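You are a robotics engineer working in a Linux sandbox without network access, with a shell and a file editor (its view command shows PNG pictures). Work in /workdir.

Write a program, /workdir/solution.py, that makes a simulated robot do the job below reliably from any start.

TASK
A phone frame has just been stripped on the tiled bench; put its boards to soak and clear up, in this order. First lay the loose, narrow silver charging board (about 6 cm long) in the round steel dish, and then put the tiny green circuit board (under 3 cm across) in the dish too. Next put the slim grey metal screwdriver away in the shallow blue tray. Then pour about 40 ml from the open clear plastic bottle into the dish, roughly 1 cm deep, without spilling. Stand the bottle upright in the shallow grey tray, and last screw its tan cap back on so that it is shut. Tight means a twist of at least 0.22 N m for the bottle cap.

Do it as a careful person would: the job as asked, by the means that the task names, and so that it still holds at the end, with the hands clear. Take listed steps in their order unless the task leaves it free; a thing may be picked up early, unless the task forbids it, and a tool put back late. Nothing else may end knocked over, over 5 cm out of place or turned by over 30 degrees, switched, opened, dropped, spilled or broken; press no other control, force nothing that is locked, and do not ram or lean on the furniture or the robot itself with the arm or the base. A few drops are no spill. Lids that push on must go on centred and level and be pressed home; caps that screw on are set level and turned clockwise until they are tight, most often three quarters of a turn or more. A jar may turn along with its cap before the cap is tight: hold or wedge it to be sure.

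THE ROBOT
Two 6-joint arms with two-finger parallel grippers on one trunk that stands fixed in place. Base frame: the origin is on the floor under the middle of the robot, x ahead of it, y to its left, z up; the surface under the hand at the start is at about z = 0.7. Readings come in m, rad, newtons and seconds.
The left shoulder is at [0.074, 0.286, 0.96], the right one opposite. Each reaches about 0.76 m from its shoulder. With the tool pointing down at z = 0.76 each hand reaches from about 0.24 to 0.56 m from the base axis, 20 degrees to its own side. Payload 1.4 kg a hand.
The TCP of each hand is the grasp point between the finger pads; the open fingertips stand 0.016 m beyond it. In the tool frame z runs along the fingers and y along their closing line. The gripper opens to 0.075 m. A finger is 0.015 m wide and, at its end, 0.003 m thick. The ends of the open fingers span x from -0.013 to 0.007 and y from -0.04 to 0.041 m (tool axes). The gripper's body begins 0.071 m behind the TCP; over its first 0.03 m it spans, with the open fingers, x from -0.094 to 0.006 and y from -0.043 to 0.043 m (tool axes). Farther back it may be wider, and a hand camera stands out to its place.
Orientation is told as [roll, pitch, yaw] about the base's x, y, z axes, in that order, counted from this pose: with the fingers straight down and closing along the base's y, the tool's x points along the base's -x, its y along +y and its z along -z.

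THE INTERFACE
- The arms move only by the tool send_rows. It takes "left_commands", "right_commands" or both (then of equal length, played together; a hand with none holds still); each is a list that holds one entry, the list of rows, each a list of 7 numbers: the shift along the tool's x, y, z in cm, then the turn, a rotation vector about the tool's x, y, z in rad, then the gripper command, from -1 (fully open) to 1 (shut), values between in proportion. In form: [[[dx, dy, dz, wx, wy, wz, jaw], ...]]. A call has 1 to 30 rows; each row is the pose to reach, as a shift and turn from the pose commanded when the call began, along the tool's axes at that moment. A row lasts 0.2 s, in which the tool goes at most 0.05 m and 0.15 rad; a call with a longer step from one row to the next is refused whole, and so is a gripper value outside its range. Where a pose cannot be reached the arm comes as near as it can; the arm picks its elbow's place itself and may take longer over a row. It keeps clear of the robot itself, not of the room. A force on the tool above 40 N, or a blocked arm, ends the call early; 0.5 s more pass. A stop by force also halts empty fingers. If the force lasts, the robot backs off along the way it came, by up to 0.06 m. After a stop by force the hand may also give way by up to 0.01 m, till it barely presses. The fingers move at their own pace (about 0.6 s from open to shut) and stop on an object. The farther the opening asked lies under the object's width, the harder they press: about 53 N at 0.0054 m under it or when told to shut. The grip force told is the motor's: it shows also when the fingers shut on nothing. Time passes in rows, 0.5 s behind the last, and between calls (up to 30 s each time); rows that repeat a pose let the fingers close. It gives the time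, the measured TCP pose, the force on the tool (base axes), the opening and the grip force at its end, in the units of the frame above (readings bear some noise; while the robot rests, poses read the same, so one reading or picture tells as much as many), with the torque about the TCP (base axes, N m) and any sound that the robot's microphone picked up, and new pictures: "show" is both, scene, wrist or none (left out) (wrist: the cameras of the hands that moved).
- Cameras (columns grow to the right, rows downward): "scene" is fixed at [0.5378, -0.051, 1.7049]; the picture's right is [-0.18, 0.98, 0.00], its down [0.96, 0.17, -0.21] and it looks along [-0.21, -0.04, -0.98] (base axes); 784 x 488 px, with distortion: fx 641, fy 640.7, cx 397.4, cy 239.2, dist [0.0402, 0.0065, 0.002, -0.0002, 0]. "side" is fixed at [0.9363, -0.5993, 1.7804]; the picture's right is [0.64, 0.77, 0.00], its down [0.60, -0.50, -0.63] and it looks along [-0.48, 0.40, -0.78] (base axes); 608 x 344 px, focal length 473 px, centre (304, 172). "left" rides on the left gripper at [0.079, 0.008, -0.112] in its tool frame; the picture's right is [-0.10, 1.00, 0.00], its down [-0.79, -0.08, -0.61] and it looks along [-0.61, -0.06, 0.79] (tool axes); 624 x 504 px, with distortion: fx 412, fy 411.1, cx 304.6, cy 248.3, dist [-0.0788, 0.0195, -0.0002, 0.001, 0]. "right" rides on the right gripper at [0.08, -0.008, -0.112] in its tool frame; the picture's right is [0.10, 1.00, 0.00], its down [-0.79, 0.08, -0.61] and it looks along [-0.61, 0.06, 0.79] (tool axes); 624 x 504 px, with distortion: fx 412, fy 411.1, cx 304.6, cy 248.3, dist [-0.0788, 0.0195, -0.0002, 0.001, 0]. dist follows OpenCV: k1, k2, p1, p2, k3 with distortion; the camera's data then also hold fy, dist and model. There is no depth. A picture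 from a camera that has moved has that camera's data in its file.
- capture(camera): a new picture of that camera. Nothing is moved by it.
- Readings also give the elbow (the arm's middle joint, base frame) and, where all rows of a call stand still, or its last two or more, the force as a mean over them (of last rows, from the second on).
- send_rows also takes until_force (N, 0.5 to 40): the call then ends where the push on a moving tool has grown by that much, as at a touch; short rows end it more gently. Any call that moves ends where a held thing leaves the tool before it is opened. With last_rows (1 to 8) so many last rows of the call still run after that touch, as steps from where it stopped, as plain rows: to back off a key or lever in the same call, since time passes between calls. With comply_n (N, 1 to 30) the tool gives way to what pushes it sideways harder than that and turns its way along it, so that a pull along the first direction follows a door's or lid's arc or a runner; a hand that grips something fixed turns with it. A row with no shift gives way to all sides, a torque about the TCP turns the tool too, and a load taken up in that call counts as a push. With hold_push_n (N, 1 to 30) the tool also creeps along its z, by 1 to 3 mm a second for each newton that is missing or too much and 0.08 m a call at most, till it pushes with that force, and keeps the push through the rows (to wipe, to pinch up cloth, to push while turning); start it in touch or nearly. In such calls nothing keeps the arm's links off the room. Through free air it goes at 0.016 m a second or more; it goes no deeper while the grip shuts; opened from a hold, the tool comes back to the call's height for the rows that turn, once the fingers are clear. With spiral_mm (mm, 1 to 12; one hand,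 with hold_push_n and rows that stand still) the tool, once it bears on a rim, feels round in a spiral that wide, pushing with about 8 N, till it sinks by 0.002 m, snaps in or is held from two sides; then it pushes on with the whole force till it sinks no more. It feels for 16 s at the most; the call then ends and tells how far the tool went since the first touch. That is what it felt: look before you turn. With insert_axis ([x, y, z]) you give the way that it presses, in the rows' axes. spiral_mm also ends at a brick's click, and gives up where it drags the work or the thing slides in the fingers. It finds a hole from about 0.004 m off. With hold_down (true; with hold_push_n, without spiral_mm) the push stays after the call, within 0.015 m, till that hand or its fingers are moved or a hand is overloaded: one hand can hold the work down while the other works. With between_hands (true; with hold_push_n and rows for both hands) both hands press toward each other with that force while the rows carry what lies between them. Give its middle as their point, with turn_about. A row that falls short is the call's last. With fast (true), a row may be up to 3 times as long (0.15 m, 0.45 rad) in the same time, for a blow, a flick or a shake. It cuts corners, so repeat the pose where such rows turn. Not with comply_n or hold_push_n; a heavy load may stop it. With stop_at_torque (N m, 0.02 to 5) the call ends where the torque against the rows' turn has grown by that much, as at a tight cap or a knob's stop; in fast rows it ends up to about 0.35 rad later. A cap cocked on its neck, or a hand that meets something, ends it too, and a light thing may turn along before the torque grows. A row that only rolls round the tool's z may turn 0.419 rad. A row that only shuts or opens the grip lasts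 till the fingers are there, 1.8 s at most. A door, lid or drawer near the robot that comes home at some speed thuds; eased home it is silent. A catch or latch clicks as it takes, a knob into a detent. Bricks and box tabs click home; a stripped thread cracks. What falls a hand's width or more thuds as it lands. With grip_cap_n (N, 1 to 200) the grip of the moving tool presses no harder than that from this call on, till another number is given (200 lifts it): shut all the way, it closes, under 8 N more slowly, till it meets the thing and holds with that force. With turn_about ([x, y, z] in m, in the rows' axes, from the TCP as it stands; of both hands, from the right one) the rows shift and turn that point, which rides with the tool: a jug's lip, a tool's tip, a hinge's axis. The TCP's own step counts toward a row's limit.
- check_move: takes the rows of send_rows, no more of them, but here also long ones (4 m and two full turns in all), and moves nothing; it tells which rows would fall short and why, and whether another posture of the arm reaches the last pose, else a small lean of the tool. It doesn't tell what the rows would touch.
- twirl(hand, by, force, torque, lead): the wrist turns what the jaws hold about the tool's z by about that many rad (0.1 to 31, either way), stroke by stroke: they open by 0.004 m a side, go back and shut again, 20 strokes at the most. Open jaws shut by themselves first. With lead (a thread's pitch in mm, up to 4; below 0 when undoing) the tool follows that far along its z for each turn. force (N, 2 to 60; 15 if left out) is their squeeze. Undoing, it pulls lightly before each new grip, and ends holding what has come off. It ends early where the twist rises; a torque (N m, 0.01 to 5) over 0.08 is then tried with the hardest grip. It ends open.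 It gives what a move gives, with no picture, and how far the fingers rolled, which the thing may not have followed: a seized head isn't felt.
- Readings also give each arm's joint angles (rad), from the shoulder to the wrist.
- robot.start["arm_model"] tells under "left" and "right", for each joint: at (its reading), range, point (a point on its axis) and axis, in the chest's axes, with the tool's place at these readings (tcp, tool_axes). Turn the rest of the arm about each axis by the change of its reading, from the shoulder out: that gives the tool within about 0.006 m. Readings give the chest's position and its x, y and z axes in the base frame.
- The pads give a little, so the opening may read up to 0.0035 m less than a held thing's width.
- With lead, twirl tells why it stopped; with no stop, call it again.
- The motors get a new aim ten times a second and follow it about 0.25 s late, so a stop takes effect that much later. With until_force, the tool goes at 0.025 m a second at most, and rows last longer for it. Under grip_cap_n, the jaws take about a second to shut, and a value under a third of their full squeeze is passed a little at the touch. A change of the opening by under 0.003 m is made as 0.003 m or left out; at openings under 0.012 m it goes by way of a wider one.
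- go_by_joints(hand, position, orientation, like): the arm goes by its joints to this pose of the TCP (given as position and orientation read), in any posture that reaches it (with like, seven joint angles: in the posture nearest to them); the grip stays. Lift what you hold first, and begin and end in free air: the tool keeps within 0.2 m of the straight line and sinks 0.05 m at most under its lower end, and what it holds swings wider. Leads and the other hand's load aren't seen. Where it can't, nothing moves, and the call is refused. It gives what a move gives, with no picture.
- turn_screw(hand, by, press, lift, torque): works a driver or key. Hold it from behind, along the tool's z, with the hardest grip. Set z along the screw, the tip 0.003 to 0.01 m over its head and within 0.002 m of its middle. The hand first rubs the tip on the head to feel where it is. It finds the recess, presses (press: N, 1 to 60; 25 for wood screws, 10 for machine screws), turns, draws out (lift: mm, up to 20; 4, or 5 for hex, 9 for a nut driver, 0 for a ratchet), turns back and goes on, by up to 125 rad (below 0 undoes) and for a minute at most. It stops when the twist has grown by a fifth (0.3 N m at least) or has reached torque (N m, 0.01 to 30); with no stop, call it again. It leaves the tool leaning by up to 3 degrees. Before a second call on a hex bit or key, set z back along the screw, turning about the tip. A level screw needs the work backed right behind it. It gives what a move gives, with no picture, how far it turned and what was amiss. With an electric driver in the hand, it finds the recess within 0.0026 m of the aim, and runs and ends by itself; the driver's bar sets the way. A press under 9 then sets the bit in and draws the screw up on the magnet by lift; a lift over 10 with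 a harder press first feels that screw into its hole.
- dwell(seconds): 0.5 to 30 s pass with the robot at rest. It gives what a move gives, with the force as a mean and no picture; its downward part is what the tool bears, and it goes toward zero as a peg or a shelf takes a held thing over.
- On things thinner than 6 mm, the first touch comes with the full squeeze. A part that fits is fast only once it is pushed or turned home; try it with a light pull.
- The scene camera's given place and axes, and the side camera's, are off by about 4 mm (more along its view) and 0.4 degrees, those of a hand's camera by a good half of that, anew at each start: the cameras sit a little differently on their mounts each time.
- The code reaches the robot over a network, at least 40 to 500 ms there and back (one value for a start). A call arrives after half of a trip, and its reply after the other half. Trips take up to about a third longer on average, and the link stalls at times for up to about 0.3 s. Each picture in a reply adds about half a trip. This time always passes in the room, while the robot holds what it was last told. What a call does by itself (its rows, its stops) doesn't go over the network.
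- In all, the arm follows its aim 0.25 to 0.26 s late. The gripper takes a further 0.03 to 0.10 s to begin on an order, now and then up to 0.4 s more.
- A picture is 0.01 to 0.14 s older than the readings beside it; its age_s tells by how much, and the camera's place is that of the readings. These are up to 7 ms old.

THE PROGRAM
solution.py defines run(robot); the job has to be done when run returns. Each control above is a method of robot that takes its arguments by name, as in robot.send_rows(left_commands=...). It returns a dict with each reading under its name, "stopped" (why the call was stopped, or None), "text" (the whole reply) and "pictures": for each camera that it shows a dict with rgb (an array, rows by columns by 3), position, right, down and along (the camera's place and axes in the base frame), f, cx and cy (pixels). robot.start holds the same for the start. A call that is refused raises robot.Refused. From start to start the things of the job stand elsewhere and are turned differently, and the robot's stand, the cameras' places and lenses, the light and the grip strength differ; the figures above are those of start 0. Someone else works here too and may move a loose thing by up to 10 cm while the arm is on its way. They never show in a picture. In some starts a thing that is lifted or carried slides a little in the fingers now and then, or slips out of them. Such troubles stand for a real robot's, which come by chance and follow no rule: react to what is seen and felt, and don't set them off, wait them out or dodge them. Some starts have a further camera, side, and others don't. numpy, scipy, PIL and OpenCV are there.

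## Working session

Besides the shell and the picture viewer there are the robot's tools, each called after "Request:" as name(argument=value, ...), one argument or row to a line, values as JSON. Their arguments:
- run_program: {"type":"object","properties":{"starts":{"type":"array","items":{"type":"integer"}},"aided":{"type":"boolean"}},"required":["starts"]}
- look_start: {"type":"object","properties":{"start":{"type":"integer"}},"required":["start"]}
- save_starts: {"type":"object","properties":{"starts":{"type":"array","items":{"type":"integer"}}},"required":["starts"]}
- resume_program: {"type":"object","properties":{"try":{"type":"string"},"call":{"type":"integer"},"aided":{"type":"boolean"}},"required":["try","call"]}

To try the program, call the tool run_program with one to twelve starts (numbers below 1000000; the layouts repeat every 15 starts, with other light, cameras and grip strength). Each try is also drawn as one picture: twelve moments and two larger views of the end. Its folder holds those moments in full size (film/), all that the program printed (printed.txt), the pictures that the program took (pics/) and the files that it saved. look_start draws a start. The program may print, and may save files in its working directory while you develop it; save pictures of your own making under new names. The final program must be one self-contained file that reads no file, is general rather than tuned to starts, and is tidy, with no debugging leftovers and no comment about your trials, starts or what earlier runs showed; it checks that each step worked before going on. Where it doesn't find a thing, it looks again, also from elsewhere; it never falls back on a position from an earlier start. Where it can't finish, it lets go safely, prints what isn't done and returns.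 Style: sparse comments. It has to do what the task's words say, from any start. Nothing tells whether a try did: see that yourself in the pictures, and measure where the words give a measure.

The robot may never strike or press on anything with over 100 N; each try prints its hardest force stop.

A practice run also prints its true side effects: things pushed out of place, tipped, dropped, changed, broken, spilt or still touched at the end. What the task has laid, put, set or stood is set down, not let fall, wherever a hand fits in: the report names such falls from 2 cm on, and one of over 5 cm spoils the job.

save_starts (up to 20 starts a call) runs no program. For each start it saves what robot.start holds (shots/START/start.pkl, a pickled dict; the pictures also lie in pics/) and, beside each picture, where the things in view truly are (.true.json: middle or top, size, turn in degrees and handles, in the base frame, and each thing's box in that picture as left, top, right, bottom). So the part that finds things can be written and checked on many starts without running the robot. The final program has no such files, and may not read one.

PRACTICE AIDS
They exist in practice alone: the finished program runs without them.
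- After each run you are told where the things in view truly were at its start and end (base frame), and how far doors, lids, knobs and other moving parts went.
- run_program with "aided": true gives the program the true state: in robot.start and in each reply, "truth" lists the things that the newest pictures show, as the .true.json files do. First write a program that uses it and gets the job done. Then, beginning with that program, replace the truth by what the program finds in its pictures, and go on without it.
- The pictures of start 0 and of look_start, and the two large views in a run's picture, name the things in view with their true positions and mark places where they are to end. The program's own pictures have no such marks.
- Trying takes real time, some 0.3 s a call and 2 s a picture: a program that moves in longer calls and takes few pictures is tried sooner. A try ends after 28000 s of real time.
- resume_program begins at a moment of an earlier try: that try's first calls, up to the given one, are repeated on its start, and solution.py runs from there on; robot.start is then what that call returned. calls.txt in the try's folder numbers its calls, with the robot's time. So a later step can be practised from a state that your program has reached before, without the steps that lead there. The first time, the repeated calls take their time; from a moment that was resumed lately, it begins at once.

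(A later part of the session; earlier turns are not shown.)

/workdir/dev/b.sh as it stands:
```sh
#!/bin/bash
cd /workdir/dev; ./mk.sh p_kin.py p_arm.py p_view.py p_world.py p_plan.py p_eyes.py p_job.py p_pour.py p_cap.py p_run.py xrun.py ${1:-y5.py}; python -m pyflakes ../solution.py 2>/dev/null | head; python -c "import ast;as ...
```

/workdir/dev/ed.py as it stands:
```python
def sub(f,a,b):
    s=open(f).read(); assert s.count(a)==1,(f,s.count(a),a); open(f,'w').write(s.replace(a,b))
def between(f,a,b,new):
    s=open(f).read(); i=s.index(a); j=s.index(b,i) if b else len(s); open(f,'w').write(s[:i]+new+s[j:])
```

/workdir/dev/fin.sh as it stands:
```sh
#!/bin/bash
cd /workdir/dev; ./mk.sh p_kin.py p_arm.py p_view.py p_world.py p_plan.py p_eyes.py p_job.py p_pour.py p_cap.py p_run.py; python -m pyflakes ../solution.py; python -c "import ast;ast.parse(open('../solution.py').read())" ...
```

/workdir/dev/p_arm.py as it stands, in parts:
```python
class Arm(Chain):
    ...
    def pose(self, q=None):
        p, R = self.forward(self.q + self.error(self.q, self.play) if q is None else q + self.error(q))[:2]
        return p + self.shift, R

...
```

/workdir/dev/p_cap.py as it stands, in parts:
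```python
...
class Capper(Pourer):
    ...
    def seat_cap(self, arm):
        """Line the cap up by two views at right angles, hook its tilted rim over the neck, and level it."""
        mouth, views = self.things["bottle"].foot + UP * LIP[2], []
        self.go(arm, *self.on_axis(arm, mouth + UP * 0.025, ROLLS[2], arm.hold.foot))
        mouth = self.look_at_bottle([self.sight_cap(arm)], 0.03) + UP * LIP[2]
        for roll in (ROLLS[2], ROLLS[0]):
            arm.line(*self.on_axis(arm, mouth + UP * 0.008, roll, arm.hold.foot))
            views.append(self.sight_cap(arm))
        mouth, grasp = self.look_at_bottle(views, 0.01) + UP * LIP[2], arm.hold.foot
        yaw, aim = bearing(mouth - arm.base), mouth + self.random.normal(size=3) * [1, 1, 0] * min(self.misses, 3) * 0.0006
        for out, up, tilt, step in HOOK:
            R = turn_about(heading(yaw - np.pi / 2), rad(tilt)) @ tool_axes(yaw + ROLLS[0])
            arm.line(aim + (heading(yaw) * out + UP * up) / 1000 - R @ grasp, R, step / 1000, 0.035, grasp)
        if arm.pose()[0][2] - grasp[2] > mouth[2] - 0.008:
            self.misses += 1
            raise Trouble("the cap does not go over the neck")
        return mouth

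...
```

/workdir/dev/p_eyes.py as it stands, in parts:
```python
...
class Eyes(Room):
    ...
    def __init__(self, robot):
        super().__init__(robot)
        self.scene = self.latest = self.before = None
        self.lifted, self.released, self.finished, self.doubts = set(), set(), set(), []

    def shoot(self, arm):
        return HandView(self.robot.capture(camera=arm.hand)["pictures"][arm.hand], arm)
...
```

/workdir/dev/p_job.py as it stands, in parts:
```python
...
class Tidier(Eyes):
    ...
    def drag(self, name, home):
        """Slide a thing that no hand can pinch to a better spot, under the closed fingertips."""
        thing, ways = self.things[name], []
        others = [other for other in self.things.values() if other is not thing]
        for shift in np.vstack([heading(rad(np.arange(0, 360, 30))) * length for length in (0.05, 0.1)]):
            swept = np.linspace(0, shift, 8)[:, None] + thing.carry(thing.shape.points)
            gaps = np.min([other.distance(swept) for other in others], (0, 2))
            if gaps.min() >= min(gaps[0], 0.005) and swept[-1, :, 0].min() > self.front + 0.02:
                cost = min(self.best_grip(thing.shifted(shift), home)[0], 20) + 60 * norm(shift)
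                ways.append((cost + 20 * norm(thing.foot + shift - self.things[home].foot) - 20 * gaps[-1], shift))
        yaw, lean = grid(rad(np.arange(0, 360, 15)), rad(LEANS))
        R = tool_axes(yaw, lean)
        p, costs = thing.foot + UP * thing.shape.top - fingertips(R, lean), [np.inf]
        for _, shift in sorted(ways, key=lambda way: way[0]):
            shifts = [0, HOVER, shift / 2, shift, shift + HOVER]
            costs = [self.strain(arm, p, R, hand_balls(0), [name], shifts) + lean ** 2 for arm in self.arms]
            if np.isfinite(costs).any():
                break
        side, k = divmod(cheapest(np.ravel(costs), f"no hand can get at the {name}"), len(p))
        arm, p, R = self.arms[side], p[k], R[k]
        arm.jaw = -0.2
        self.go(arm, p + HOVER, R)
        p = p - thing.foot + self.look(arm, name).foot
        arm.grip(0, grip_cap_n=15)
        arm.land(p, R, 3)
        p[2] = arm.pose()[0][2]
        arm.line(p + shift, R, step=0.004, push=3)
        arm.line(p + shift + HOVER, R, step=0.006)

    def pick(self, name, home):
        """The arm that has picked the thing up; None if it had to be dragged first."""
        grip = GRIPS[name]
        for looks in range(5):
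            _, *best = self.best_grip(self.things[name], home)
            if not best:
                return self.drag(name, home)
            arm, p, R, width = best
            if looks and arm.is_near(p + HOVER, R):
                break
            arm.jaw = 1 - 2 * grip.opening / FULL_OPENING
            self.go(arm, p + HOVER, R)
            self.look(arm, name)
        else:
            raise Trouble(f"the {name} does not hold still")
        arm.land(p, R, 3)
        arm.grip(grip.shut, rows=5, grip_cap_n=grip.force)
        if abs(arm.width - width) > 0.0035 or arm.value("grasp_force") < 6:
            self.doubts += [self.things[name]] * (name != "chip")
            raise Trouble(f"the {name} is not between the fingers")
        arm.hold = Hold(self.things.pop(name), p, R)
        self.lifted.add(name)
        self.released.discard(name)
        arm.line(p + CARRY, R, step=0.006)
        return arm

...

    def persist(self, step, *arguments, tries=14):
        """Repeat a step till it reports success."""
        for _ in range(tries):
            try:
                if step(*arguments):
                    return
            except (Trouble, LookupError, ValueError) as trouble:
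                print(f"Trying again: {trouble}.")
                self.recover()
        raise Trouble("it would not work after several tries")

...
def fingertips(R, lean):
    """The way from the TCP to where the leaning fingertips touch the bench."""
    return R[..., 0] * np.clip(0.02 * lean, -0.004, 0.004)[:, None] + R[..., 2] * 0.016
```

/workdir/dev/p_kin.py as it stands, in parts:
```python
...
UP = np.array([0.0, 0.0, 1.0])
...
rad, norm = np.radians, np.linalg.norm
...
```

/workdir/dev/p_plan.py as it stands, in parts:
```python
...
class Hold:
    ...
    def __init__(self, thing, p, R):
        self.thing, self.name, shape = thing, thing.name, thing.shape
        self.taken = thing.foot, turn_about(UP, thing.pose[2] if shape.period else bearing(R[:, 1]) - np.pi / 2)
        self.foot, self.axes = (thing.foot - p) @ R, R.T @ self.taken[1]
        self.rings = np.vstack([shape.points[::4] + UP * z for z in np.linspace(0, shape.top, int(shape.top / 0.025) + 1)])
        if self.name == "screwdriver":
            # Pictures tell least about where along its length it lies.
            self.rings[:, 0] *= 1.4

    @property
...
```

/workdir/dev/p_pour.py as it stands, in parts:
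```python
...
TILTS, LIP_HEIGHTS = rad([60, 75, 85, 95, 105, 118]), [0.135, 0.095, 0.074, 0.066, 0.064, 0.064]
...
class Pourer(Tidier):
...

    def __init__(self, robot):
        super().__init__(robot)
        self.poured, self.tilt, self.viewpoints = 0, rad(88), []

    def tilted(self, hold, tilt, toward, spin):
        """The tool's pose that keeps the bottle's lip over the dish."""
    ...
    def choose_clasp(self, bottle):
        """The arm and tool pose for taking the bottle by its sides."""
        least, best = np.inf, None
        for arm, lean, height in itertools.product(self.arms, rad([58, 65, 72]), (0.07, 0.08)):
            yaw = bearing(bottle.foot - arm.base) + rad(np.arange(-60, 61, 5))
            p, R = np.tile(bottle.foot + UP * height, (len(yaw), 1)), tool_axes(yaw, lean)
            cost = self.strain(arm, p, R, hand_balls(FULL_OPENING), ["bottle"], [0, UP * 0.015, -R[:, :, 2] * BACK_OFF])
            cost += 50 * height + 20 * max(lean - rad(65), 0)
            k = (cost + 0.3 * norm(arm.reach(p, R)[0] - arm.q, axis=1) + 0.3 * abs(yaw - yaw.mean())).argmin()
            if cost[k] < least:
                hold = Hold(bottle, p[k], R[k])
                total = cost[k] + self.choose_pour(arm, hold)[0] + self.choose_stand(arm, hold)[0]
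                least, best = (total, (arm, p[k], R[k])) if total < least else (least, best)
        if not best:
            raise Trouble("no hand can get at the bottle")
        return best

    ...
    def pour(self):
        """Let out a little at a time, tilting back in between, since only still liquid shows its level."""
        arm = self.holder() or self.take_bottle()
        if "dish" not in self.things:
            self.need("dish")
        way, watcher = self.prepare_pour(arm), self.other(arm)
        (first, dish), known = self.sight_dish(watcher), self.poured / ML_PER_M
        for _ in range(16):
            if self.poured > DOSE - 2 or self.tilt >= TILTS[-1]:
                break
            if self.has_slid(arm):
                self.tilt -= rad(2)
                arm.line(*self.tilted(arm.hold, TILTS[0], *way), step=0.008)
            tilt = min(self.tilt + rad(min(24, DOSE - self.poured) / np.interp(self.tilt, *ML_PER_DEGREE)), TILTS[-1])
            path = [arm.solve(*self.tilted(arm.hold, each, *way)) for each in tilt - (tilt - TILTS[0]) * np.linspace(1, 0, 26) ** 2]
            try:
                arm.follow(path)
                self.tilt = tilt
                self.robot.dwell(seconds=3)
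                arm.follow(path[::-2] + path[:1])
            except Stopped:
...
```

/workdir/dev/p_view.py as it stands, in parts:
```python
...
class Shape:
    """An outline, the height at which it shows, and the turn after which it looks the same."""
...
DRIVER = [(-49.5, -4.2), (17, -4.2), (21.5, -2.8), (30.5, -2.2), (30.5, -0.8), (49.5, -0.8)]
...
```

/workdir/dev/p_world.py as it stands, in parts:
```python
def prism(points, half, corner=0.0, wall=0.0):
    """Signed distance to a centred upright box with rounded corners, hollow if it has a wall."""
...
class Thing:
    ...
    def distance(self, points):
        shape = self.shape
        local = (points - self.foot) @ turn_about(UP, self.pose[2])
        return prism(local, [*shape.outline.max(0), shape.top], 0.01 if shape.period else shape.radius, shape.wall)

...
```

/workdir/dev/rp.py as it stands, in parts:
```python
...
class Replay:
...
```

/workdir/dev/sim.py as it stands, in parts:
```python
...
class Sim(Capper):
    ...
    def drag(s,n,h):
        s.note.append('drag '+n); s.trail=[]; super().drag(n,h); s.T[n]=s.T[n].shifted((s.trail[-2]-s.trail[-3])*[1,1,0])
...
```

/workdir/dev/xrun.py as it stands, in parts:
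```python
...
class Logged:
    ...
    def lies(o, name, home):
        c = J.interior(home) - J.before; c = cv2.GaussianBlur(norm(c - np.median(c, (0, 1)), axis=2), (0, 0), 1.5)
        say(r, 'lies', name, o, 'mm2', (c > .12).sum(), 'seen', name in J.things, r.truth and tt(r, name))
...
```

View /tmp/a.png

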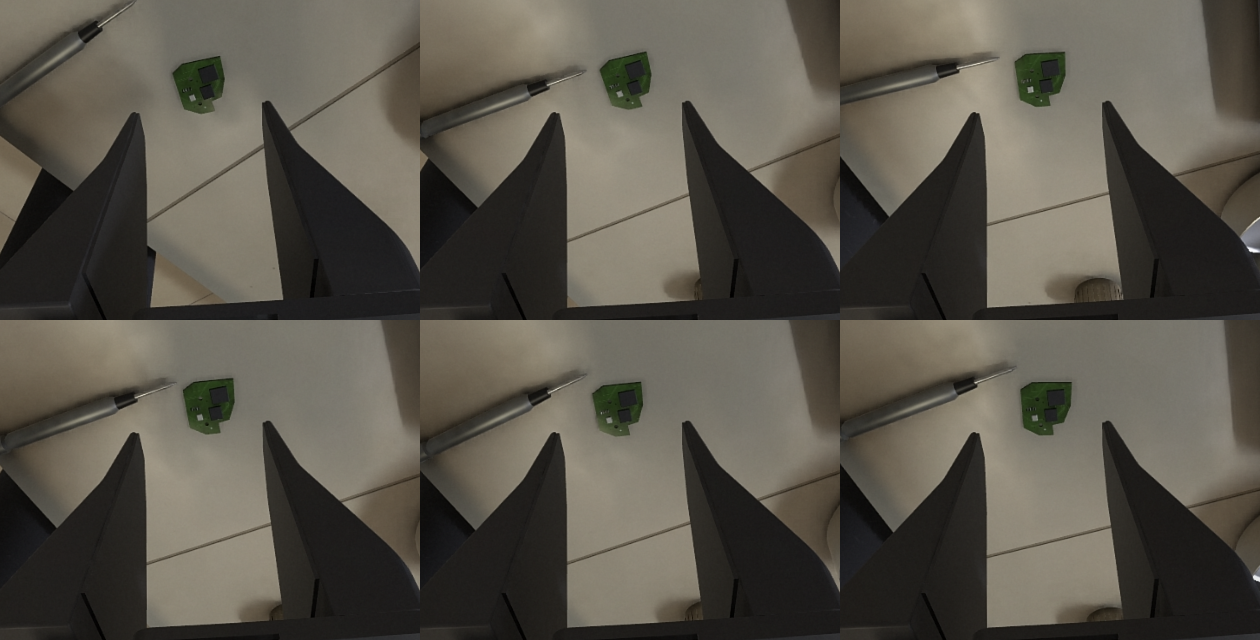

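```bash
cd /workdir/dev; sed -n 21,82p p_view.py; cat > t89.py <<'EOF'
from rp import *
r=Replay('061_start241')
for n in (60,72,84,106,153,166):
    v=r.V[n]; t=v['truth']['grey precision screwdriver']; print(n,t['centre'],t['yaw'],t['size'] if 'size' in t else '',t['at'],v['things']['screwdriver'][0]*[1,1,57.3])
EOF
python t89.py; grep -h "look .* screwdriver" ../runs/05[5-9]*/notes.txt ../runs/06*/notes.txt | sed 's/.*err//' | tr '\n' ';'
```

```text
class Shape:
    """An outline, the height at which it shows, and the turn after which it looks the same."""

    def __init__(self, outline, height, period, taper=None, tall=0.0, wall=0.0):
        self.outline, self.height, self.period = np.array(outline, float), height, rad(period)
        self.taper, self.wall, self.top = taper, wall, max(height, tall)
        self.levels = np.array([0.1, 0.4, 0.7]) * tall if tall else [height]
        self.radius = norm(self.outline, axis=1).max()
        self.step = 0.003 if self.radius > 0.06 else 0.002 if tall else 0.0015
        self.half = int((self.radius + 0.016) / self.step)
        closed = np.c_[self.outline, np.zeros(len(self.outline))][np.r_[:len(self.outline), 0]]
        self.points, self.tangents = along(closed, int(np.clip(self.radius * 1600, 48, 100)))
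        self.normals = np.cross(self.tangents, UP)

    @functools.cache
    def stamps(self, yaw):
        """Kernels that average over the outline's directions, its inside and its surroundings."""
        M, size = turn_about(UP, yaw)[:2].T, (2 * self.half + 1,) * 2
        rim, body = np.zeros(size, complex), np.zeros(size, np.uint8)
        points, normals, weights = self.points, self.normals, np.ones(len(self.points)) / len(self.points)
        length, width = self.outline.max(0)
        if length > 3 * width:
            # A slim thing's sides end with it, unlike a joint between tiles.
            x, y = grid(np.outer([-1, 1], length + np.linspace(0.004, 0.014, 8)), [-width, width])
            points, normals = np.r_[points, np.c_[x, y, 0 * x]], np.r_[normals, heading(0 * x + np.pi / 2)]
            weights = np.r_[weights, 0 * x - 0.7 / len(x)]
        np.add.at(rim, tuple(np.int32(np.round(points @ M / self.step + self.half)).T), (normals @ M @ [1, 1j]) ** 2 * weights)
        cv2.fillPoly(body, [np.int32((self.outline @ M[:2] / self.step + self.half)[:, ::-1] * 16)], 1, shift=4)
        depth = (cv2.distanceTransform(body, cv2.DIST_L2, 5) - cv2.distanceTransform(1 - body, cv2.DIST_L2, 5)) * self.step
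        inside, around = depth > min(0.004, depth.max() / 3), (depth < -0.005) & (depth > -0.014)
        return [np.float32(kernel) for kernel in (rim.real, rim.imag, inside / inside.sum(), around / around.sum())]


CHIP = [(12.6, -12.3), (14.2, 5.9), (10.8, 11.5), (-8.2, 12.3), (-13.4, 4.3), (-14.2, -1.3), (-8.4, -1.5), (-7.4, -7.7), (0.6, -11.3)]
DRIVER = [(-49.5, -4.2), (17, -4.2), (21.5, -2.8), (30.5, -2.2), (30.5, -0.8), (49.5, -0.8)]
BOTTLE = np.array([(35.1, 0, 50), (35.1, 0, 103), (28, 0, 118), (12.2, 0, 133), (12.2, 0, 156)]) / 1000
# Heights of the label's edges; between the first two runs a blue band.
LABEL = (0.0205, 0.029, 0.0995)
SHAPES = {
    "blue tray": Shape(rounded(0.1889, 0.1291, 0.012), 0.0234, 180, taper=0.0043, wall=0.007),
    "grey tray": Shape(rounded(0.1883, 0.1285, 0.012), 0.0234, 180, taper=0.0043, wall=0.007),
    "phone": Shape(rounded(0.1494, 0.0717, 0.0096), 0.0044, 180, taper=0),
    "dish": Shape(disc(0.0433), 0.0318, 0, wall=0.007),
    "can": Shape(disc(0.027), 0.02, 0, tall=0.14),
    "bottle": Shape(disc(0.0355), 0.02, 0, tall=0.156),
    "chip": Shape(np.array(CHIP) / 1000, 0.001, 360),
    "cap": Shape(disc(0.016), 0.022, 0, taper=0),
    "charger": Shape(rounded(0.062, 0.016, 0.003), 0.002, 180),
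    "screwdriver": Shape(np.array(DRIVER + [(x, -y) for x, y in DRIVER[::-1]]) / 1000, 0.004, 360),
}
# A bias, and the weights of the cues along the outline, inside it and around it.
LOOKS = {
    "blue tray": (-2.4, dict(edge=0.7, hard=0.8), dict(blue=4.8), {}),
    "grey tray": (-4.4, dict(edge=2.8, hard=2.6), dict(blue=-2, grey=3.6, dark=2.1, black=-1.5),
                  dict(grey=-3.3)),
    "phone": (-4.3, dict(edge=1.7, hard=1.5), dict(tan=-3.2, dark=2, black=-0.9, busy=1.1),
              dict(tan=4.1, bright=-2.5, hidden=1.6)),
    "dish": (-6.4, dict(edge=2.6, hard=3.7), dict(grey=2.2, tan=-1.2, bright=1.8, busy=3.1, hidden=1.3),
             dict(grey=-1.5, hidden=1.8)),
    "can": (-6.9, dict(edge=3.8, hard=3.6), dict(tan=0.9, green=-2.2, red=0.8, sharp=6.5),
            dict(green=-2.9, dark=0.8, black=-2, sharp=2.1, hidden=1.5)),
    "bottle": (-2.3, dict(edge=4.8, hard=2.7), dict(grey=2.2, tan=-1.9, black=-1.6),
60 [0.245, 0.183, 0.704] -8.0 [0.099, 0.008, 0.009] 60 [  0.242    0.1845 351.137 ]
72 [0.245, 0.183, 0.704] -8.0 [0.099, 0.008, 0.009] 72 [  0.224    0.1875 173.3461]
84 [0.246, 0.185, 0.704] -6.0 [0.099, 0.008, 0.009] 84 [  0.224    0.1875 173.3461]
106 [0.247, 0.186, 0.704] -5.0 [0.099, 0.008, 0.009] 106 [  0.224    0.1875 173.3461]
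153 [0.248, 0.188, 0.704] 0.0 [0.099, 0.008, 0.009] 153 [  0.224    0.1875 173.3461]
166 [0.248, 0.188, 0.704] 1.0 [0.099, 0.008, 0.009] 166 [0.2405 0.192  4.4448]
 [3.1 2.3] -1.0; [0.1 1.3] -0.0; [-3.5 -0.1] 0.0; [16.   3.4] 178.0; [-1.5 -2.8] -2.0; [-1.8 -1.1] -3.0; [-3.6  3.1] 1.0; [ 0.7 -3.3] 1.0; [-3.1  2.4] -1.0; [-3.1  1.6] -0.0; [-0.4 -2.4] -3.0; [ 2.6 -2.8] -3.0; [-4.   2.2] 1.0; [-5.1 -0.2] -0.0; [-2.5 -1.7] -1.0; [-5.2  0.9] 1.0; [-0.6 -2.6] -2.0; [-6.1  1. ] 1.0; [-1.  -5.4] -1.0; [-4.6  3. ] -1.0; [-1.9  0.4] -4.0; [-0.8  4.3] -3.0; [-0.2  4. ] -3.0; [-2.2 -3.6] -2.0; [ 4.4 -3.4] -3.0; [-2.7  1.3] -1.0; [ 2.1 -3.7] -3.0; [-1.2  4. ] -3.0; [-0.7  2. ] -1.0; [-3.2 -3.3] -4.0; [ 4.7 -3.1] -4.0; [-0.7  1.5] -1.0; [ 5.1 -5.2] -3.0; [-3.7  4. ] -0.0;
```

```bash
cd /workdir/dev; export OMP_NUM_THREADS=1; cat > /tmp/e.py <<'EOF'
import sys; sys.path.insert(0,'/workdir/dev')
from ed import *
sub('p_view.py','''tall=0.0, wall=0.0):
        self.outline, self.height, self.period = np.array(outline, float), height, rad(period)
''','''tall=0.0, wall=0.0, stretch=1.0):
        self.outline, self.height, self.period = np.array(outline, float), height, rad(period)
        self.stretch = np.array([stretch, 1, 1])
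''')
sub('p_view.py','''    "screwdriver": Shape(np.array(DRIVER + [(x, -y) for x, y in DRIVER[::-1]]) / 1000, 0.004, 360),
''','''    # Its thin tip hardly shows, so it is given more room lengthwise.
    "screwdriver": Shape(np.array(DRIVER + [(x, -y) for x, y in DRIVER[::-1]]) / 1000, 0.004, 360, stretch=1.45),
''')
sub('p_world.py','prism(local, [*shape.outline.max(0), shape.top], 0.01','prism(local, [*shape.outline.max(0), shape.top] * shape.stretch, 0.01')
sub('p_plan.py','''        self.rings = np.vstack([shape.points[::4] + UP * z for z in np.linspace(0, shape.top, int(shape.top / 0.025) + 1)])
        if self.name == "screwdriver":
            # Pictures tell least about where along its length it lies.
            self.rings[:, 0] *= 1.4
''','''        self.rings = np.vstack([shape.points[::4] * shape.stretch + UP * z for z in np.linspace(0, shape.top, int(shape.top / 0.025) + 1)])
''')
sub('p_eyes.py','''set(), set(), set(), []
''','''set(), set(), set(), []
        self.misses = collections.Counter()
''')
sub('p_job.py','''            if not best:
                return self.drag(name, home)
''','''            if not best or self.misses["chip"] > 2:
                self.misses["chip"] = 0
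                return self.drag(name, home)
''')
sub('p_job.py','''            self.doubts += [self.things[name]] * (name != "chip")
''','''            self.doubts += [self.things[name]] * (name != "chip")
            self.misses[name] += 1
''')
sub('p_job.py','''        self.lifted.add(name)
''','''        self.lifted.add(name)
        self.misses[name] = 0
''')
sub('p_job.py','tries=14','tries=20')
sub('p_job.py','"""Slide a thing that no hand can pinch to a better spot, under the closed fingertips."""','"""Slide a thing that cannot be pinched where it lies to a better spot, under the closed fingertips."""')
sub('p_cap.py','''    def __init__(self, robot):
        super().__init__(robot)
        self.misses = 0

''','')
sub('p_cap.py','min(self.misses, 3)','min(self.misses["neck"], 3)')
sub('p_cap.py','self.misses += 1','self.misses["neck"] += 1')
sub('p_pour.py','''                self.tilt -= rad(2)
''','''                leaning = np.arccos((arm.pose()[1] @ arm.hold.axes)[2, 2])
                self.tilt -= max(TILTS[0] - leaning, 0) + rad(1)
''')
sub('p_pour.py','for _ in range(16):','for _ in range(24):')
EOF
python /tmp/e.py; (timeout 560 python sim.py "range(0,45)" > /tmp/s1.txt 2>&1) & (timeout 560 python sim.py "range(45,90)" > /tmp/s2.txt 2>&1); wait; cat /tmp/s1.txt /tmp/s2.txt | cut -c1-200
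```

```text
8 6s  right watch d 0.38 slope 30 {'drag charger': 1} {}
11 6s  right watch d 0.38 slope 30 {'drag chip': 1} {}
12 8s  right watch d 0.38 slope 30 {'drag chip': 1} {}
22 6s  right watch d 0.34 slope 30 {'drag chip': 1} {}
26 4s  right watch d 0.38 slope 30 {'drag chip': 1} {}
27 6s  right watch d 0.38 slope 30 {'drag chip': 1} {}
31 7s  right watch d 0.38 slope 30 {'drag chip': 1} {}
37 7s  right watch d 0.34 slope 30 {'drag chip': 1} {}
42 6s  right watch d 0.38 slope 30 {'drag chip': 1} {}
44 4s  right watch d 0.38 slope 30 {'drag chip': 1} {}
45 5s  right watch d 0.38 slope 30 {'drag charger': 1} {}
52 7s  left watch d 0.38 slope 30 {'way charger': 1, 'drag chip': 1} {}
57 7s  right watch d 0.38 slope 30 {'drag chip': 1} {}
61 6s  right watch d 0.38 slope 30 {'way charger': 1} {}
72 7s  right watch d 0.38 slope 30 {'drag chip': 1} {}
81 6s  right watch d 0.34 slope 30 {'drag chip': 1} {}
82 5s  right watch d 0.34 slope 30 {'way charger': 1, 'drag chip': 1} {}
87 6s  right watch d 0.38 slope 30 {'way charger': 1} {}
```

```bash
cd /workdir/dev; export OMP_NUM_THREADS=1; cat > /tmp/e.py <<'EOF'
import sys; sys.path.insert(0,'/workdir/dev')
from ed import *
sub('p_job.py','''            if not best or self.misses["chip"] > 2:
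                self.misses["chip"] = 0
''','''            if not best or name == "chip" and self.misses[name] > 2:
                self.misses[name] = 0
''')
EOF
python /tmp/e.py; python sim.py "[11]"; ./b.sh
```

```text
11 5s  right watch d 0.38 slope 30 {'drag chip': 1} {}
```

Request:
run_program(
  starts=[1011,1012,1013,1014,1015,1016,1017,1018,1019],
)

```text
start 1011: the program ran to its end; ended at 750 s after 298 calls; force stops 0; side effects: none; picture: runs/062_start1011/film.png
truly, at the start (base frame, m): charging board middle [0.335, 0.094, 0.702], turned 16.0 degrees; dish top [0.518, -0.009, 0.704], turned -79.0 degrees; small circuit board middle [0.369, 0.185, 0.701], turned 161.0 degrees; steel alcohol dish middle [0.518, -0.009, 0.716], turned -79.0 degrees; grey precision screwdriver middle [0.342, 0.378, 0.704], turned 119.0 degrees; board tray top [0.57, 0.24, 0.702], turned -90.0 degrees; alcohol bottle middle [0.67, -0.278, 0.778], turned -24.0 degrees; scrap tray top [0.429, -0.212, 0.702], turned -58.0 degrees; bottle cap middle [0.39, 0.04, 0.711], turned -90.0 degrees; grey scrap tray middle [0.429, -0.212, 0.712], turned -58.0 degrees; blue board tray middle [0.57, 0.24, 0.712], turned -90.0 degrees; foil tape strip middle [0.634, 0.038, 0.702], turned -90.0 degrees; stripped phone frame middle [0.65, 0.0, 0.703], turned -90.0 degrees
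truly, at the end (base frame, m): charging board middle [0.517, -0.009, 0.706], turned 40.0 degrees; dish top [0.518, -0.009, 0.704], turned -79.0 degrees; small circuit board middle [0.515, -0.006, 0.708], turned 38.0 degrees; steel alcohol dish middle [0.518, -0.009, 0.716], turned -79.0 degrees; grey precision screwdriver middle [0.569, 0.241, 0.706], turned 70.0 degrees; board tray top [0.57, 0.24, 0.702], turned -90.0 degrees; alcohol bottle middle [0.415, -0.222, 0.78], turned 16.0 degrees; scrap tray top [0.43, -0.212, 0.702], turned -58.0 degrees; bottle cap middle [0.415, -0.222, 0.85], turned -4.0 degrees; grey scrap tray middle [0.43, -0.212, 0.712], turned -58.0 degrees; empty red can middle [0.616, 0.454, 0.768], turned -132.0 degrees
truly, parts that move: foil tape tail turns from 0 (shut) to 100 (open) degrees: -0.2 at the start, -0.2 to -0.2 on the way, -0.2 at the end; foil tape tail turns from 0 (shut) to 100 (open) degrees: 0.2 at the start, 0.2 to 0.2 on the way, 0.2 at the end; foil tape tail turns from 0 (shut) to 100 (open) degrees: -0.2 at the start, -0.2 to -0.2 on the way, -0.2 at the end; near board catch slides from 0 (shut) to 1 (open) mm: -0 at the start, -0 to -0 on the way, -0 at the end; far board catch slides from 0 (shut) to 1 (open) mm: -0 at the start, -0 to -0 on the way, -0 at the end
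Poured about 39 ml.
Trying again: the cap does not go over the neck.
Trying again: the cap does not go over the neck.

start 1012: the program ran to its end; ended at 816 s after 318 calls; force stops 0; side effects: none; picture: runs/062_start1012/film.png
truly, at the start (base frame, m): charging board middle [0.254, 0.147, 0.702], turned 23.0 degrees; dish top [0.436, -0.008, 0.704], turned 161.0 degrees; small circuit board middle [0.376, 0.206, 0.701], turned -143.0 degrees; steel alcohol dish middle [0.436, -0.008, 0.716], turned 161.0 degrees; grey precision screwdriver middle [0.227, 0.285, 0.704], turned -103.0 degrees; board tray top [0.47, 0.24, 0.702], turned -90.0 degrees; alcohol bottle middle [0.534, -0.159, 0.778], turned -119.0 degrees; scrap tray top [0.256, -0.158, 0.702], turned 76.0 degrees; grey scrap tray middle [0.256, -0.158, 0.712], turned 76.0 degrees; bottle cap middle [0.29, 0.04, 0.711], turned -90.0 degrees; blue board tray middle [0.47, 0.24, 0.712], turned -90.0 degrees; stripped phone frame middle [0.55, 0.0, 0.703], turned -90.0 degrees; foil tape strip middle [0.534, 0.038, 0.702], turned -90.0 degrees; foil tape tail middle [0.554, 0.038, 0.702], turned to -0.2 degrees (shut 0.0, open 100.0); foil tape tail middle [0.57, 0.038, 0.702], turned to 0.2 degrees (shut 0.0, open 100.0); empty red can middle [0.516, 0.454, 0.768], turned -132.0 degrees
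truly, at the end (base frame, m): charging board middle [0.434, -0.005, 0.706], turned -40.0 degrees; dish top [0.436, -0.008, 0.704], turned 161.0 degrees; small circuit board middle [0.433, -0.016, 0.707], turned -131.0 degrees; steel alcohol dish middle [0.436, -0.008, 0.716], turned 161.0 degrees; grey precision screwdriver middle [0.468, 0.239, 0.706], turned -110.0 degrees; board tray top [0.47, 0.24, 0.702], turned -90.0 degrees; alcohol bottle middle [0.245, -0.155, 0.78], turned 155.0 degrees; scrap tray top [0.256, -0.158, 0.702], turned 76.0 degrees; bottle cap middle [0.245, -0.155, 0.85], turned 38.0 degrees; empty red can middle [0.516, 0.454, 0.768], turned -132.0 degrees; grey scrap tray middle [0.256, -0.158, 0.712], turned 76.0 degrees; sponge middle [0.38, -0.708, 0.716]; blue board tray middle [0.47, 0.24, 0.712], turned -90.0 degrees; narrow charger lead tip middle [0.543, -0.443, 0.703], turned 179.0 degrees; yellow power strip middle [0.554, -0.576, 0.726], turned -104.0 degrees; blue phone cover middle [0.275, -0.795, 0.711], turned 0.0 degrees
truly, parts that move: foil tape tail turns from 0 (shut) to 100 (open) degrees: -0.2 at the start, -0.2 to -0.2 on the way, -0.2 at the end; foil tape tail turns from 0 (shut) to 100 (open) degrees: 0.2 at the start, 0.2 to 0.2 on the way, 0.2 at the end; pliers handle turns from 0 (shut) to 38 (open) degrees: 0 at the start, 0 to 0 on the way, 0 at the end; curved tweezers arm turns from 0 (shut) to 4 (open) degrees: -0 at the start, -0 to -0 on the way, -0 at the end; near board catch slides from 0 (shut) to 1 (open) mm: -0 at the start, -0 to -0 on the way, -0 at the end; far board catch slides from 0 (shut) to 1 (open) mm: -0 at the start, -0 to -0 on the way, -0 at the end; foil tape tail turns from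 0 (shut) to 100 (open) degrees: -0.2 at the start, -0.2 to -0.2 on the way, -0.2 at the end
Poured about 39 ml.

start 1013: the program ran to its end; ended at 774 s after 290 calls; force stops 0; side effects: none; picture: runs/062_start1013/film.png
truly, at the start (base frame, m): charging board middle [0.252, 0.194, 0.702], turned 3.0 degrees; dish top [0.49, 0.074, 0.704], turned 12.0 degrees; small circuit board middle [0.325, 0.334, 0.701], turned 169.0 degrees; steel alcohol dish middle [0.49, 0.074, 0.716], turned 12.0 degrees; grey precision screwdriver middle [0.388, 0.196, 0.704], turned 140.0 degrees; board tray top [0.52, 0.24, 0.702], turned -90.0 degrees; alcohol bottle middle [0.604, -0.235, 0.778], turned 60.0 degrees; scrap tray top [0.352, -0.109, 0.702], turned -23.0 degrees; bottle cap middle [0.34, 0.04, 0.711], turned -90.0 degrees; grey scrap tray middle [0.352, -0.109, 0.712], turned -23.0 degrees; blue board tray middle [0.52, 0.24, 0.712], turned -90.0 degrees; foil tape strip middle [0.584, 0.038, 0.702], turned -90.0 degrees; foil tape tail middle [0.604, 0.038, 0.702], turned to -0.2 degrees (shut 0.0, open 100.0)
truly, at the end (base frame, m): charging board middle [0.488, 0.077, 0.706], turned -20.0 degrees; dish top [0.49, 0.074, 0.704], turned 12.0 degrees; small circuit board middle [0.489, 0.075, 0.708], turned 89.0 degrees; steel alcohol dish middle [0.49, 0.074, 0.716], turned 12.0 degrees; grey precision screwdriver middle [0.517, 0.24, 0.706], turned 121.0 degrees; board tray top [0.52, 0.24, 0.702], turned -90.0 degrees; alcohol bottle middle [0.333, -0.115, 0.78], turned 118.0 degrees; scrap tray top [0.352, -0.109, 0.702], turned -23.0 degrees; bottle cap middle [0.333, -0.115, 0.85], turned 4.0 degrees; empty red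 can middle [0.566, 0.454, 0.768], turned -132.0 degrees; grey scrap tray middle [0.352, -0.109, 0.712], turned -23.0 degrees; sponge middle [0.43, -0.708, 0.716]; blue board tray middle [0.52, 0.24, 0.712], turned -90.0 degrees
truly, parts that move: foil tape tail turns from 0 (shut) to 100 (open) degrees: -0.2 at the start, -0.2 to -0.2 on the way, -0.2 at the end; foil tape tail turns from 0 (shut) to 100 (open) degrees: -0.2 at the start, -0.2 to -0.2 on the way, -0.2 at the end; foil tape tail turns from 0 (shut) to 100 (open) degrees: 0.2 at the start, 0.2 to 0.2 on the way, 0.2 at the end; near board catch slides from 0 (shut) to 1 (open) mm: -0 at the start, -0 to -0 on the way, -0 at the end; pliers handle turns from 0 (shut) to 38 (open) degrees: 0 at the start, 0 to 0 on the way, 0 at the end; far board catch slides from 0 (shut) to 1 (open) mm: -0 at the start, -0 to -0 on the way, -0 at the end
Poured about 43 ml.

start 1014: the program ran to its end; ended at 754 s after 287 calls; force stops 0; side effects: none; picture: runs/062_start1014/film.png
truly, at the start (base frame, m): charging board middle [0.343, 0.098, 0.702], turned -170.0 degrees; dish top [0.452, -0.013, 0.704], turned -92.0 degrees; small circuit board middle [0.331, 0.276, 0.701], turned -65.0 degrees; steel alcohol dish middle [0.452, -0.013, 0.716], turned -92.0 degrees; grey precision screwdriver middle [0.409, 0.135, 0.704], turned 124.0 degrees; board tray top [0.52, 0.19, 0.702], turned -90.0 degrees; alcohol bottle middle [0.537, -0.345, 0.778], turned -128.0 degrees; scrap tray top [0.379, -0.233, 0.702], turned -109.0 degrees; bottle cap middle [0.34, -0.01, 0.711], turned -90.0 degrees; grey scrap tray middle [0.379, -0.233, 0.712], turned -109.0 degrees; blue board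 tray middle [0.52, 0.19, 0.712], turned -90.0 degrees; foil tape strip middle [0.584, -0.012, 0.702], turned -90.0 degrees; stripped phone frame middle [0.6, -0.05, 0.703], turned -90.0 degrees; foil tape tail middle [0.604, -0.012, 0.702], turned to -0.2 degrees (shut 0.0, open 100.0); foil tape tail middle [0.62, -0.012, 0.702], turned to 0.2 degrees (shut 0.0, open 100.0)
truly, at the end (base frame, m): charging board middle [0.452, -0.012, 0.706], turned 140.0 degrees; dish top [0.453, -0.014, 0.704], turned -92.0 degrees; small circuit board middle [0.453, -0.024, 0.708], turned -46.0 degrees; steel alcohol dish middle [0.453, -0.014, 0.716], turned -92.0 degrees; grey precision screwdriver middle [0.518, 0.193, 0.706], turned 110.0 degrees; board tray top [0.52, 0.19, 0.702], turned -90.0 degrees; alcohol bottle middle [0.37, -0.237, 0.78], turned -89.0 degrees; scrap tray top [0.379, -0.233, 0.702], turned -109.0 degrees; bottle cap middle [0.37, -0.237, 0.85], turned 29.0 degrees; grey scrap tray middle [0.379, -0.233, 0.712], turned -109.0 degrees; empty red can middle [0.566, 0.404, 0.768], turned -132.0 degrees
truly, parts that move: foil tape tail turns from 0 (shut) to 100 (open) degrees: -0.2 at the start, -0.2 to -0.2 on the way, -0.2 at the end; foil tape tail turns from 0 (shut) to 100 (open) degrees: 0.2 at the start, 0.2 to 0.2 on the way, 0.2 at the end; far board catch slides from 0 (shut) to 1 (open) mm: -0 at the start, -0 to -0 on the way, -0 at the end; near board catch slides from 0 (shut) to 1 (open) mm: -0 at the start, -0 to -0 on the way, -0 at the end; foil tape tail turns from 0 (shut) to 100 (open) degrees: -0.2 at the start, -0.2 to -0.2 on the way, -0.2 at the end
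Trying again: the charger is not between the fingers.
Poured about 39 ml.

start 1015: the program ran to its end; ended at 876 s after 332 calls; force stops 0; side effects: none; picture: runs/062_start1015/film.png
truly, at the start (base frame, m): charging board middle [0.264, 0.091, 0.702], turned 109.0 degrees; dish top [0.487, 0.097, 0.704], turned 70.0 degrees; small circuit board middle [0.295, 0.279, 0.701], turned 133.0 degrees; steel alcohol dish middle [0.487, 0.097, 0.716], turned 70.0 degrees; grey precision screwdriver middle [0.402, 0.366, 0.704], turned -115.0 degrees; board tray top [0.52, 0.29, 0.702], turned -90.0 degrees; alcohol bottle middle [0.66, -0.189, 0.778], turned 103.0 degrees; scrap tray top [0.382, -0.047, 0.702], turned -176.0 degrees; bottle cap middle [0.34, 0.09, 0.711], turned -90.0 degrees; grey scrap tray middle [0.382, -0.047, 0.712], turned -176.0 degrees; blue board tray middle [0.52, 0.29, 0.712], turned -90.0 degrees; foil tape strip middle [0.584, 0.088, 0.702], turned -90.0 degrees; foil tape tail middle [0.604, 0.088, 0.702], turned to -0.2 degrees (shut 0.0, open 100.0); foil tape tail middle [0.62, 0.088, 0.702], turned to 0.2 degrees (shut 0.0, open 100.0); stripped phone frame middle [0.6, 0.05, 0.703], turned -90.0 degrees; empty red can middle [0.566, 0.504, 0.768], turned -132.0 degrees
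truly, at the end (base frame, m): charging board middle [0.488, 0.098, 0.706], turned 148.0 degrees; dish top [0.489, 0.102, 0.704], turned 67.0 degrees; small circuit board middle [0.487, 0.104, 0.708], turned 79.0 degrees; steel alcohol dish middle [0.489, 0.102, 0.716], turned 67.0 degrees; grey precision screwdriver middle [0.521, 0.291, 0.706], turned -110.0 degrees; board tray top [0.52, 0.29, 0.702], turned -90.0 degrees; alcohol bottle middle [0.368, -0.059, 0.78], turned 178.0 degrees; scrap tray top [0.382, -0.047, 0.702], turned -176.0 degrees; sponge middle [0.43, -0.658, 0.716]; empty red can middle [0.566, 0.504, 0.768], turned -132.0 degrees; bottle cap middle [0.368, -0.059, 0.85], turned -13.0 degrees; blue board tray middle [0.52, 0.29, 0.712], turned -90.0 degrees; blue phone cover middle [0.325, -0.745, 0.711], turned 0.0 degrees; blue donor phone middle [0.325, -0.745, 0.706], turned 0.0 degrees; donor phone screen middle [0.325, -0.745, 0.701], slid to 0.0001 (shut 0.0, open 0.001)
truly, parts that move: foil tape tail turns from 0 (shut) to 100 (open) degrees: -0.2 at the start, -0.2 to -0.2 on the way, -0.2 at the end; foil tape tail turns from 0 (shut) to 100 (open) degrees: 0.2 at the start, 0.2 to 0.2 on the way, 0.2 at the end; far board catch slides from 0 (shut) to 1 (open) mm: -0 at the start, -0 to -0 on the way, -0 at the end; near board catch slides from 0 (shut) to 1 (open) mm: -0 at the start, -0 to -0 on the way, -0 at the end; foil tape tail turns from 0 (shut) to 100 (open) degrees: -0.2 at the start, -0.2 to 0.2 on the way, 0.2 at the end; donor phone screen slides from 0 (shut) to 1 (open) mm: 0.1 at the start, 0.1 to 0.1 on the way, 0.1 at the end
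Trying again: the dish is no longer under the bottle.
Trying again: the dish is out of reach with this grip.
Poured about 49 ml.

start 1016: the program did not end by itself; ended at 615 s after 221 calls; force stops 0; side effects: alcohol bottle is still touched; picture: runs/062_start1016/film.png
truly, at the start (base frame, m): charging board middle [0.376, -0.003, 0.702], turned 118.0 degrees; dish top [0.529, -0.006, 0.704], turned -31.0 degrees; small circuit board middle [0.529, 0.183, 0.701], turned -92.0 degrees; steel alcohol dish middle [0.529, -0.006, 0.716], turned -31.0 degrees; grey precision screwdriver middle [0.497, 0.293, 0.704], turned 108.0 degrees; board tray top [0.62, 0.19, 0.702], turned -90.0 degrees; alcohol bottle middle [0.641, -0.271, 0.778], turned 92.0 degrees; scrap tray top [0.444, -0.303, 0.702], turned -81.0 degrees; bottle cap middle [0.44, -0.01, 0.711], turned -90.0 degrees; grey scrap tray middle [0.444, -0.303, 0.712], turned -81.0 degrees; blue board tray middle [0.62, 0.19, 0.712], turned -90.0 degrees
truly, at the end (base frame, m): charging board middle [0.532, -0.004, 0.706], turned 121.0 degrees; dish top [0.529, -0.006, 0.704], turned -31.0 degrees; small circuit board middle [0.526, -0.009, 0.708], turned -37.0 degrees; steel alcohol dish middle [0.529, -0.006, 0.716], turned -31.0 degrees; grey precision screwdriver middle [0.591, 0.187, 0.706], turned -90.0 degrees; board tray top [0.62, 0.19, 0.702], turned -90.0 degrees; alcohol bottle middle [0.439, -0.302, 0.818], turned 128.0 degrees; scrap tray top [0.444, -0.303, 0.702], turned -81.0 degrees; grey scrap tray middle [0.444, -0.303, 0.712], turned -81.0 degrees; bottle cap middle [0.44, -0.01, 0.711], turned -90.0 degrees; narrow charger lead tip middle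 [0.693, -0.493, 0.703], turned 179.0 degrees; wide charger lead tip middle [0.759, -0.468, 0.703], turned 135.0 degrees; stripped phone frame middle [0.7, -0.05, 0.703], turned -90.0 degrees; foil tape strip middle [0.684, -0.012, 0.702], turned -90.0 degrees; foil tape tail middle [0.704, -0.012, 0.702], turned to -0.2 degrees (shut 0.0, open 100.0); white charging lead middle [0.774, -0.532, 0.711]
truly, parts that move: foil tape tail turns from 0 (shut) to 100 (open) degrees: -0.2 at the start, -0.2 to -0.2 on the way, -0.2 at the end; foil tape tail turns from 0 (shut) to 100 (open) degrees: 0.2 at the start, 0.2 to 0.2 on the way, 0.2 at the end; far board catch slides from 0 (shut) to 1 (open) mm: -0 at the start, -0 to -0 on the way, -0 at the end; near board catch slides from 0 (shut) to 1 (open) mm: -0 at the start, -0 to -0 on the way, -0 at the end; foil tape tail turns from 0 (shut) to 100 (open) degrees: -0.2 at the start, -0.2 to -0.2 on the way, -0.2 at the end
Trying again: the hands are too close together at the dish.
Poured about 40 ml.

start 1017: the program ran to its end; ended at 793 s after 297 calls; force stops 0; side effects: none; picture: runs/062_start1017/film.png
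truly, at the start (base frame, m): charging board middle [0.257, 0.194, 0.702], turned -132.0 degrees; dish top [0.395, 0.003, 0.704], turned 136.0 degrees; small circuit board middle [0.213, 0.139, 0.701], turned -82.0 degrees; steel alcohol dish middle [0.395, 0.003, 0.716], turned 136.0 degrees; grey precision screwdriver middle [0.339, 0.331, 0.704], turned -127.0 degrees; board tray top [0.47, 0.19, 0.702], turned -90.0 degrees; alcohol bottle middle [0.495, -0.281, 0.778], turned -156.0 degrees; scrap tray top [0.305, -0.16, 0.702], turned -10.0 degrees; grey scrap tray middle [0.305, -0.16, 0.712], turned -10.0 degrees; bottle cap middle [0.29, -0.01, 0.711], turned -90.0 degrees; blue board tray middle [0.47, 0.19, 0.712], turned -90.0 degrees; foil tape strip middle [0.534, -0.012, 0.702], turned -90.0 degrees; stripped phone frame middle [0.55, -0.05, 0.703], turned -90.0 degrees; foil tape tail middle [0.554, -0.012, 0.702], turned to -0.2 degrees (shut 0.0, open 100.0); foil tape tail middle [0.57, -0.012, 0.702], turned to 0.2 degrees (shut 0.0, open 100.0); empty red can middle [0.516, 0.404, 0.768], turned -132.0 degrees
truly, at the end (base frame, m): charging board middle [0.39, 0.001, 0.706], turned -130.0 degrees; dish top [0.395, 0.003, 0.704], turned 136.0 degrees; small circuit board middle [0.402, 0.005, 0.708], turned -61.0 degrees; steel alcohol dish middle [0.395, 0.003, 0.716], turned 136.0 degrees; grey precision screwdriver middle [0.471, 0.186, 0.706], turned -109.0 degrees; board tray top [0.47, 0.19, 0.702], turned -90.0 degrees; alcohol bottle middle [0.293, -0.163, 0.78], turned -87.0 degrees; scrap tray top [0.305, -0.16, 0.702], turned -10.0 degrees; bottle cap middle [0.293, -0.163, 0.85], turned 4.0 degrees; empty red can middle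 [0.516, 0.404, 0.768], turned -132.0 degrees; grey scrap tray middle [0.305, -0.16, 0.712], turned -10.0 degrees; narrow charger lead tip middle [0.543, -0.493, 0.703], turned 179.0 degrees; blue board tray middle [0.47, 0.19, 0.712], turned -90.0 degrees; sponge middle [0.38, -0.758, 0.716]
truly, parts that move: foil tape tail turns from 0 (shut) to 100 (open) degrees: -0.2 at the start, -0.2 to -0.2 on the way, -0.2 at the end; foil tape tail turns from 0 (shut) to 100 (open) degrees: 0.2 at the start, 0.2 to 0.2 on the way, 0.2 at the end; near board catch slides from 0 (shut) to 1 (open) mm: -0 at the start, -0 to -0 on the way, -0 at the end; far board catch slides from 0 (shut) to 1 (open) mm: -0 at the start, -0 to -0 on the way, -0 at the end; foil tape tail turns from 0 (shut) to 100 (open) degrees: -0.2 at the start, -0.2 to -0.2 on the way, -0.2 at the end
Trying again: the right arm was stopped: stopped in row 6 (right hand): the held thing left the tool; the commanded pose is now the measured one.
Poured about 39 ml.

start 1018: the program ran to its end; ended at 825 s after 312 calls; force stops 0; side effects: none; picture: runs/062_start1018/film.png
truly, at the start (base frame, m): charging board middle [0.422, 0.05, 0.702], turned -97.0 degrees; dish top [0.504, -0.06, 0.704], turned -126.0 degrees; small circuit board middle [0.346, 0.096, 0.701], turned -121.0 degrees; steel alcohol dish middle [0.504, -0.06, 0.716], turned -126.0 degrees; grey precision screwdriver middle [0.403, 0.3, 0.704], turned -116.0 degrees; board tray top [0.57, 0.14, 0.702], turned -90.0 degrees; alcohol bottle middle [0.633, -0.307, 0.778], turned 133.0 degrees; scrap tray top [0.432, -0.292, 0.702], turned 148.0 degrees; grey scrap tray middle [0.432, -0.292,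 0.712], turned 148.0 degrees; bottle cap middle [0.39, -0.06, 0.711], turned -90.0 degrees; empty red can middle [0.616, 0.354, 0.768], turned -132.0 degrees; stripped phone frame middle [0.65, -0.1, 0.703], turned -90.0 degrees; foil tape strip middle [0.634, -0.062, 0.702], turned -90.0 degrees
truly, at the end (base frame, m): charging board middle [0.502, -0.06, 0.706], turned -120.0 degrees; dish top [0.503, -0.06, 0.704], turned -126.0 degrees; small circuit board middle [0.497, -0.059, 0.708], turned 129.0 degrees; steel alcohol dish middle [0.503, -0.06, 0.716], turned -126.0 degrees; grey precision screwdriver middle [0.566, 0.139, 0.706], turned -90.0 degrees; board tray top [0.57, 0.14, 0.702], turned -90.0 degrees; alcohol bottle middle [0.415, -0.293, 0.78], turned -162.0 degrees; scrap tray top [0.432, -0.292, 0.702], turned 148.0 degrees; bottle cap middle [0.415, -0.293, 0.85], turned 34.0 degrees; grey scrap tray middle [0.432, -0.292, 0.712], turned 148.0 degrees
truly, parts that move: foil tape tail turns from 0 (shut) to 100 (open) degrees: -0.2 at the start, -0.2 to -0.2 on the way, -0.2 at the end; foil tape tail turns from 0 (shut) to 100 (open) degrees: 0.2 at the start, 0.2 to 0.2 on the way, 0.2 at the end; near board catch slides from 0 (shut) to 1 (open) mm: -0 at the start, -0 to -0 on the way, -0 at the end; far board catch slides from 0 (shut) to 1 (open) mm: -0 at the start, -0 to -0 on the way, -0 at the end; foil tape tail turns from 0 (shut) to 100 (open) degrees: -0.2 at the start, -0.2 to -0.2 on the way, -0.2 at the end
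Poured about 40 ml.
Trying again: the cap does not go over the neck.

start 1019: the program ran to its end; ended at 688 s after 257 calls; force stops 0; side effects: none; picture: runs/062_start1019/film.png
truly, at the start (base frame, m): charging board middle [0.371, 0.168, 0.702], turned -150.0 degrees; dish top [0.475, 0.025, 0.704], turned 95.0 degrees; small circuit board middle [0.458, 0.103, 0.701], turned 138.0 degrees; steel alcohol dish middle [0.475, 0.025, 0.716], turned 95.0 degrees; grey precision screwdriver middle [0.296, 0.19, 0.704], turned 115.0 degrees; board tray top [0.52, 0.24, 0.702], turned -90.0 degrees; alcohol bottle middle [0.69, -0.175, 0.778], turned 75.0 degrees; scrap tray top [0.329, -0.25, 0.702], turned 92.0 degrees; bottle cap middle [0.34, 0.04, 0.711], turned -90.0 degrees; grey scrap tray middle [0.329, -0.25, 0.712], turned 92.0 degrees; blue board tray middle [0.52, 0.24, 0.712], turned -90.0 degrees; foil tape strip middle [0.584, 0.038, 0.702], turned -90.0 degrees; foil tape tail middle [0.604, 0.038, 0.702], turned to -0.2 degrees (shut 0.0, open 100.0); stripped phone frame middle [0.6, 0.0, 0.703], turned -90.0 degrees; foil tape tail middle [0.62, 0.038, 0.702], turned to 0.2 degrees (shut 0.0, open 100.0)
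truly, at the end (base frame, m): charging board middle [0.475, 0.026, 0.706], turned 150.0 degrees; dish top [0.476, 0.024, 0.704], turned 95.0 degrees; small circuit board middle [0.479, 0.035, 0.708], turned 68.0 degrees; steel alcohol dish middle [0.476, 0.024, 0.716], turned 95.0 degrees; grey precision screwdriver middle [0.52, 0.242, 0.706], turned 110.0 degrees; board tray top [0.52, 0.24, 0.702], turned -90.0 degrees; alcohol bottle middle [0.313, -0.247, 0.78], turned 120.0 degrees; scrap tray top [0.329, -0.25, 0.702], turned 92.0 degrees; bottle cap middle [0.313, -0.247, 0.85], turned 6.0 degrees; grey scrap tray middle [0.329, -0.25, 0.712], turned 92.0 degrees; empty red can middle [0.566, 0.454, 0.768], turned -132.0 degrees; sponge middle [0.43, -0.708, 0.716]; blue board tray middle [0.52, 0.24, 0.712], turned -90.0 degrees
truly, parts that move: foil tape tail turns from 0 (shut) to 100 (open) degrees: -0.2 at the start, -0.2 to -0.2 on the way, -0.2 at the end; foil tape tail turns from 0 (shut) to 100 (open) degrees: 0.2 at the start, 0.2 to 0.2 on the way, 0.2 at the end; foil tape tail turns from 0 (shut) to 100 (open) degrees: -0.2 at the start, -0.2 to -0.2 on the way, -0.2 at the end; far board catch slides from 0 (shut) to 1 (open) mm: -0 at the start, -0 to -0 on the way, -0 at the end; near board catch slides from 0 (shut) to 1 (open) mm: -0 at the start, -0 to -0 on the way, -0 at the end
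Poured about 39 ml.
```

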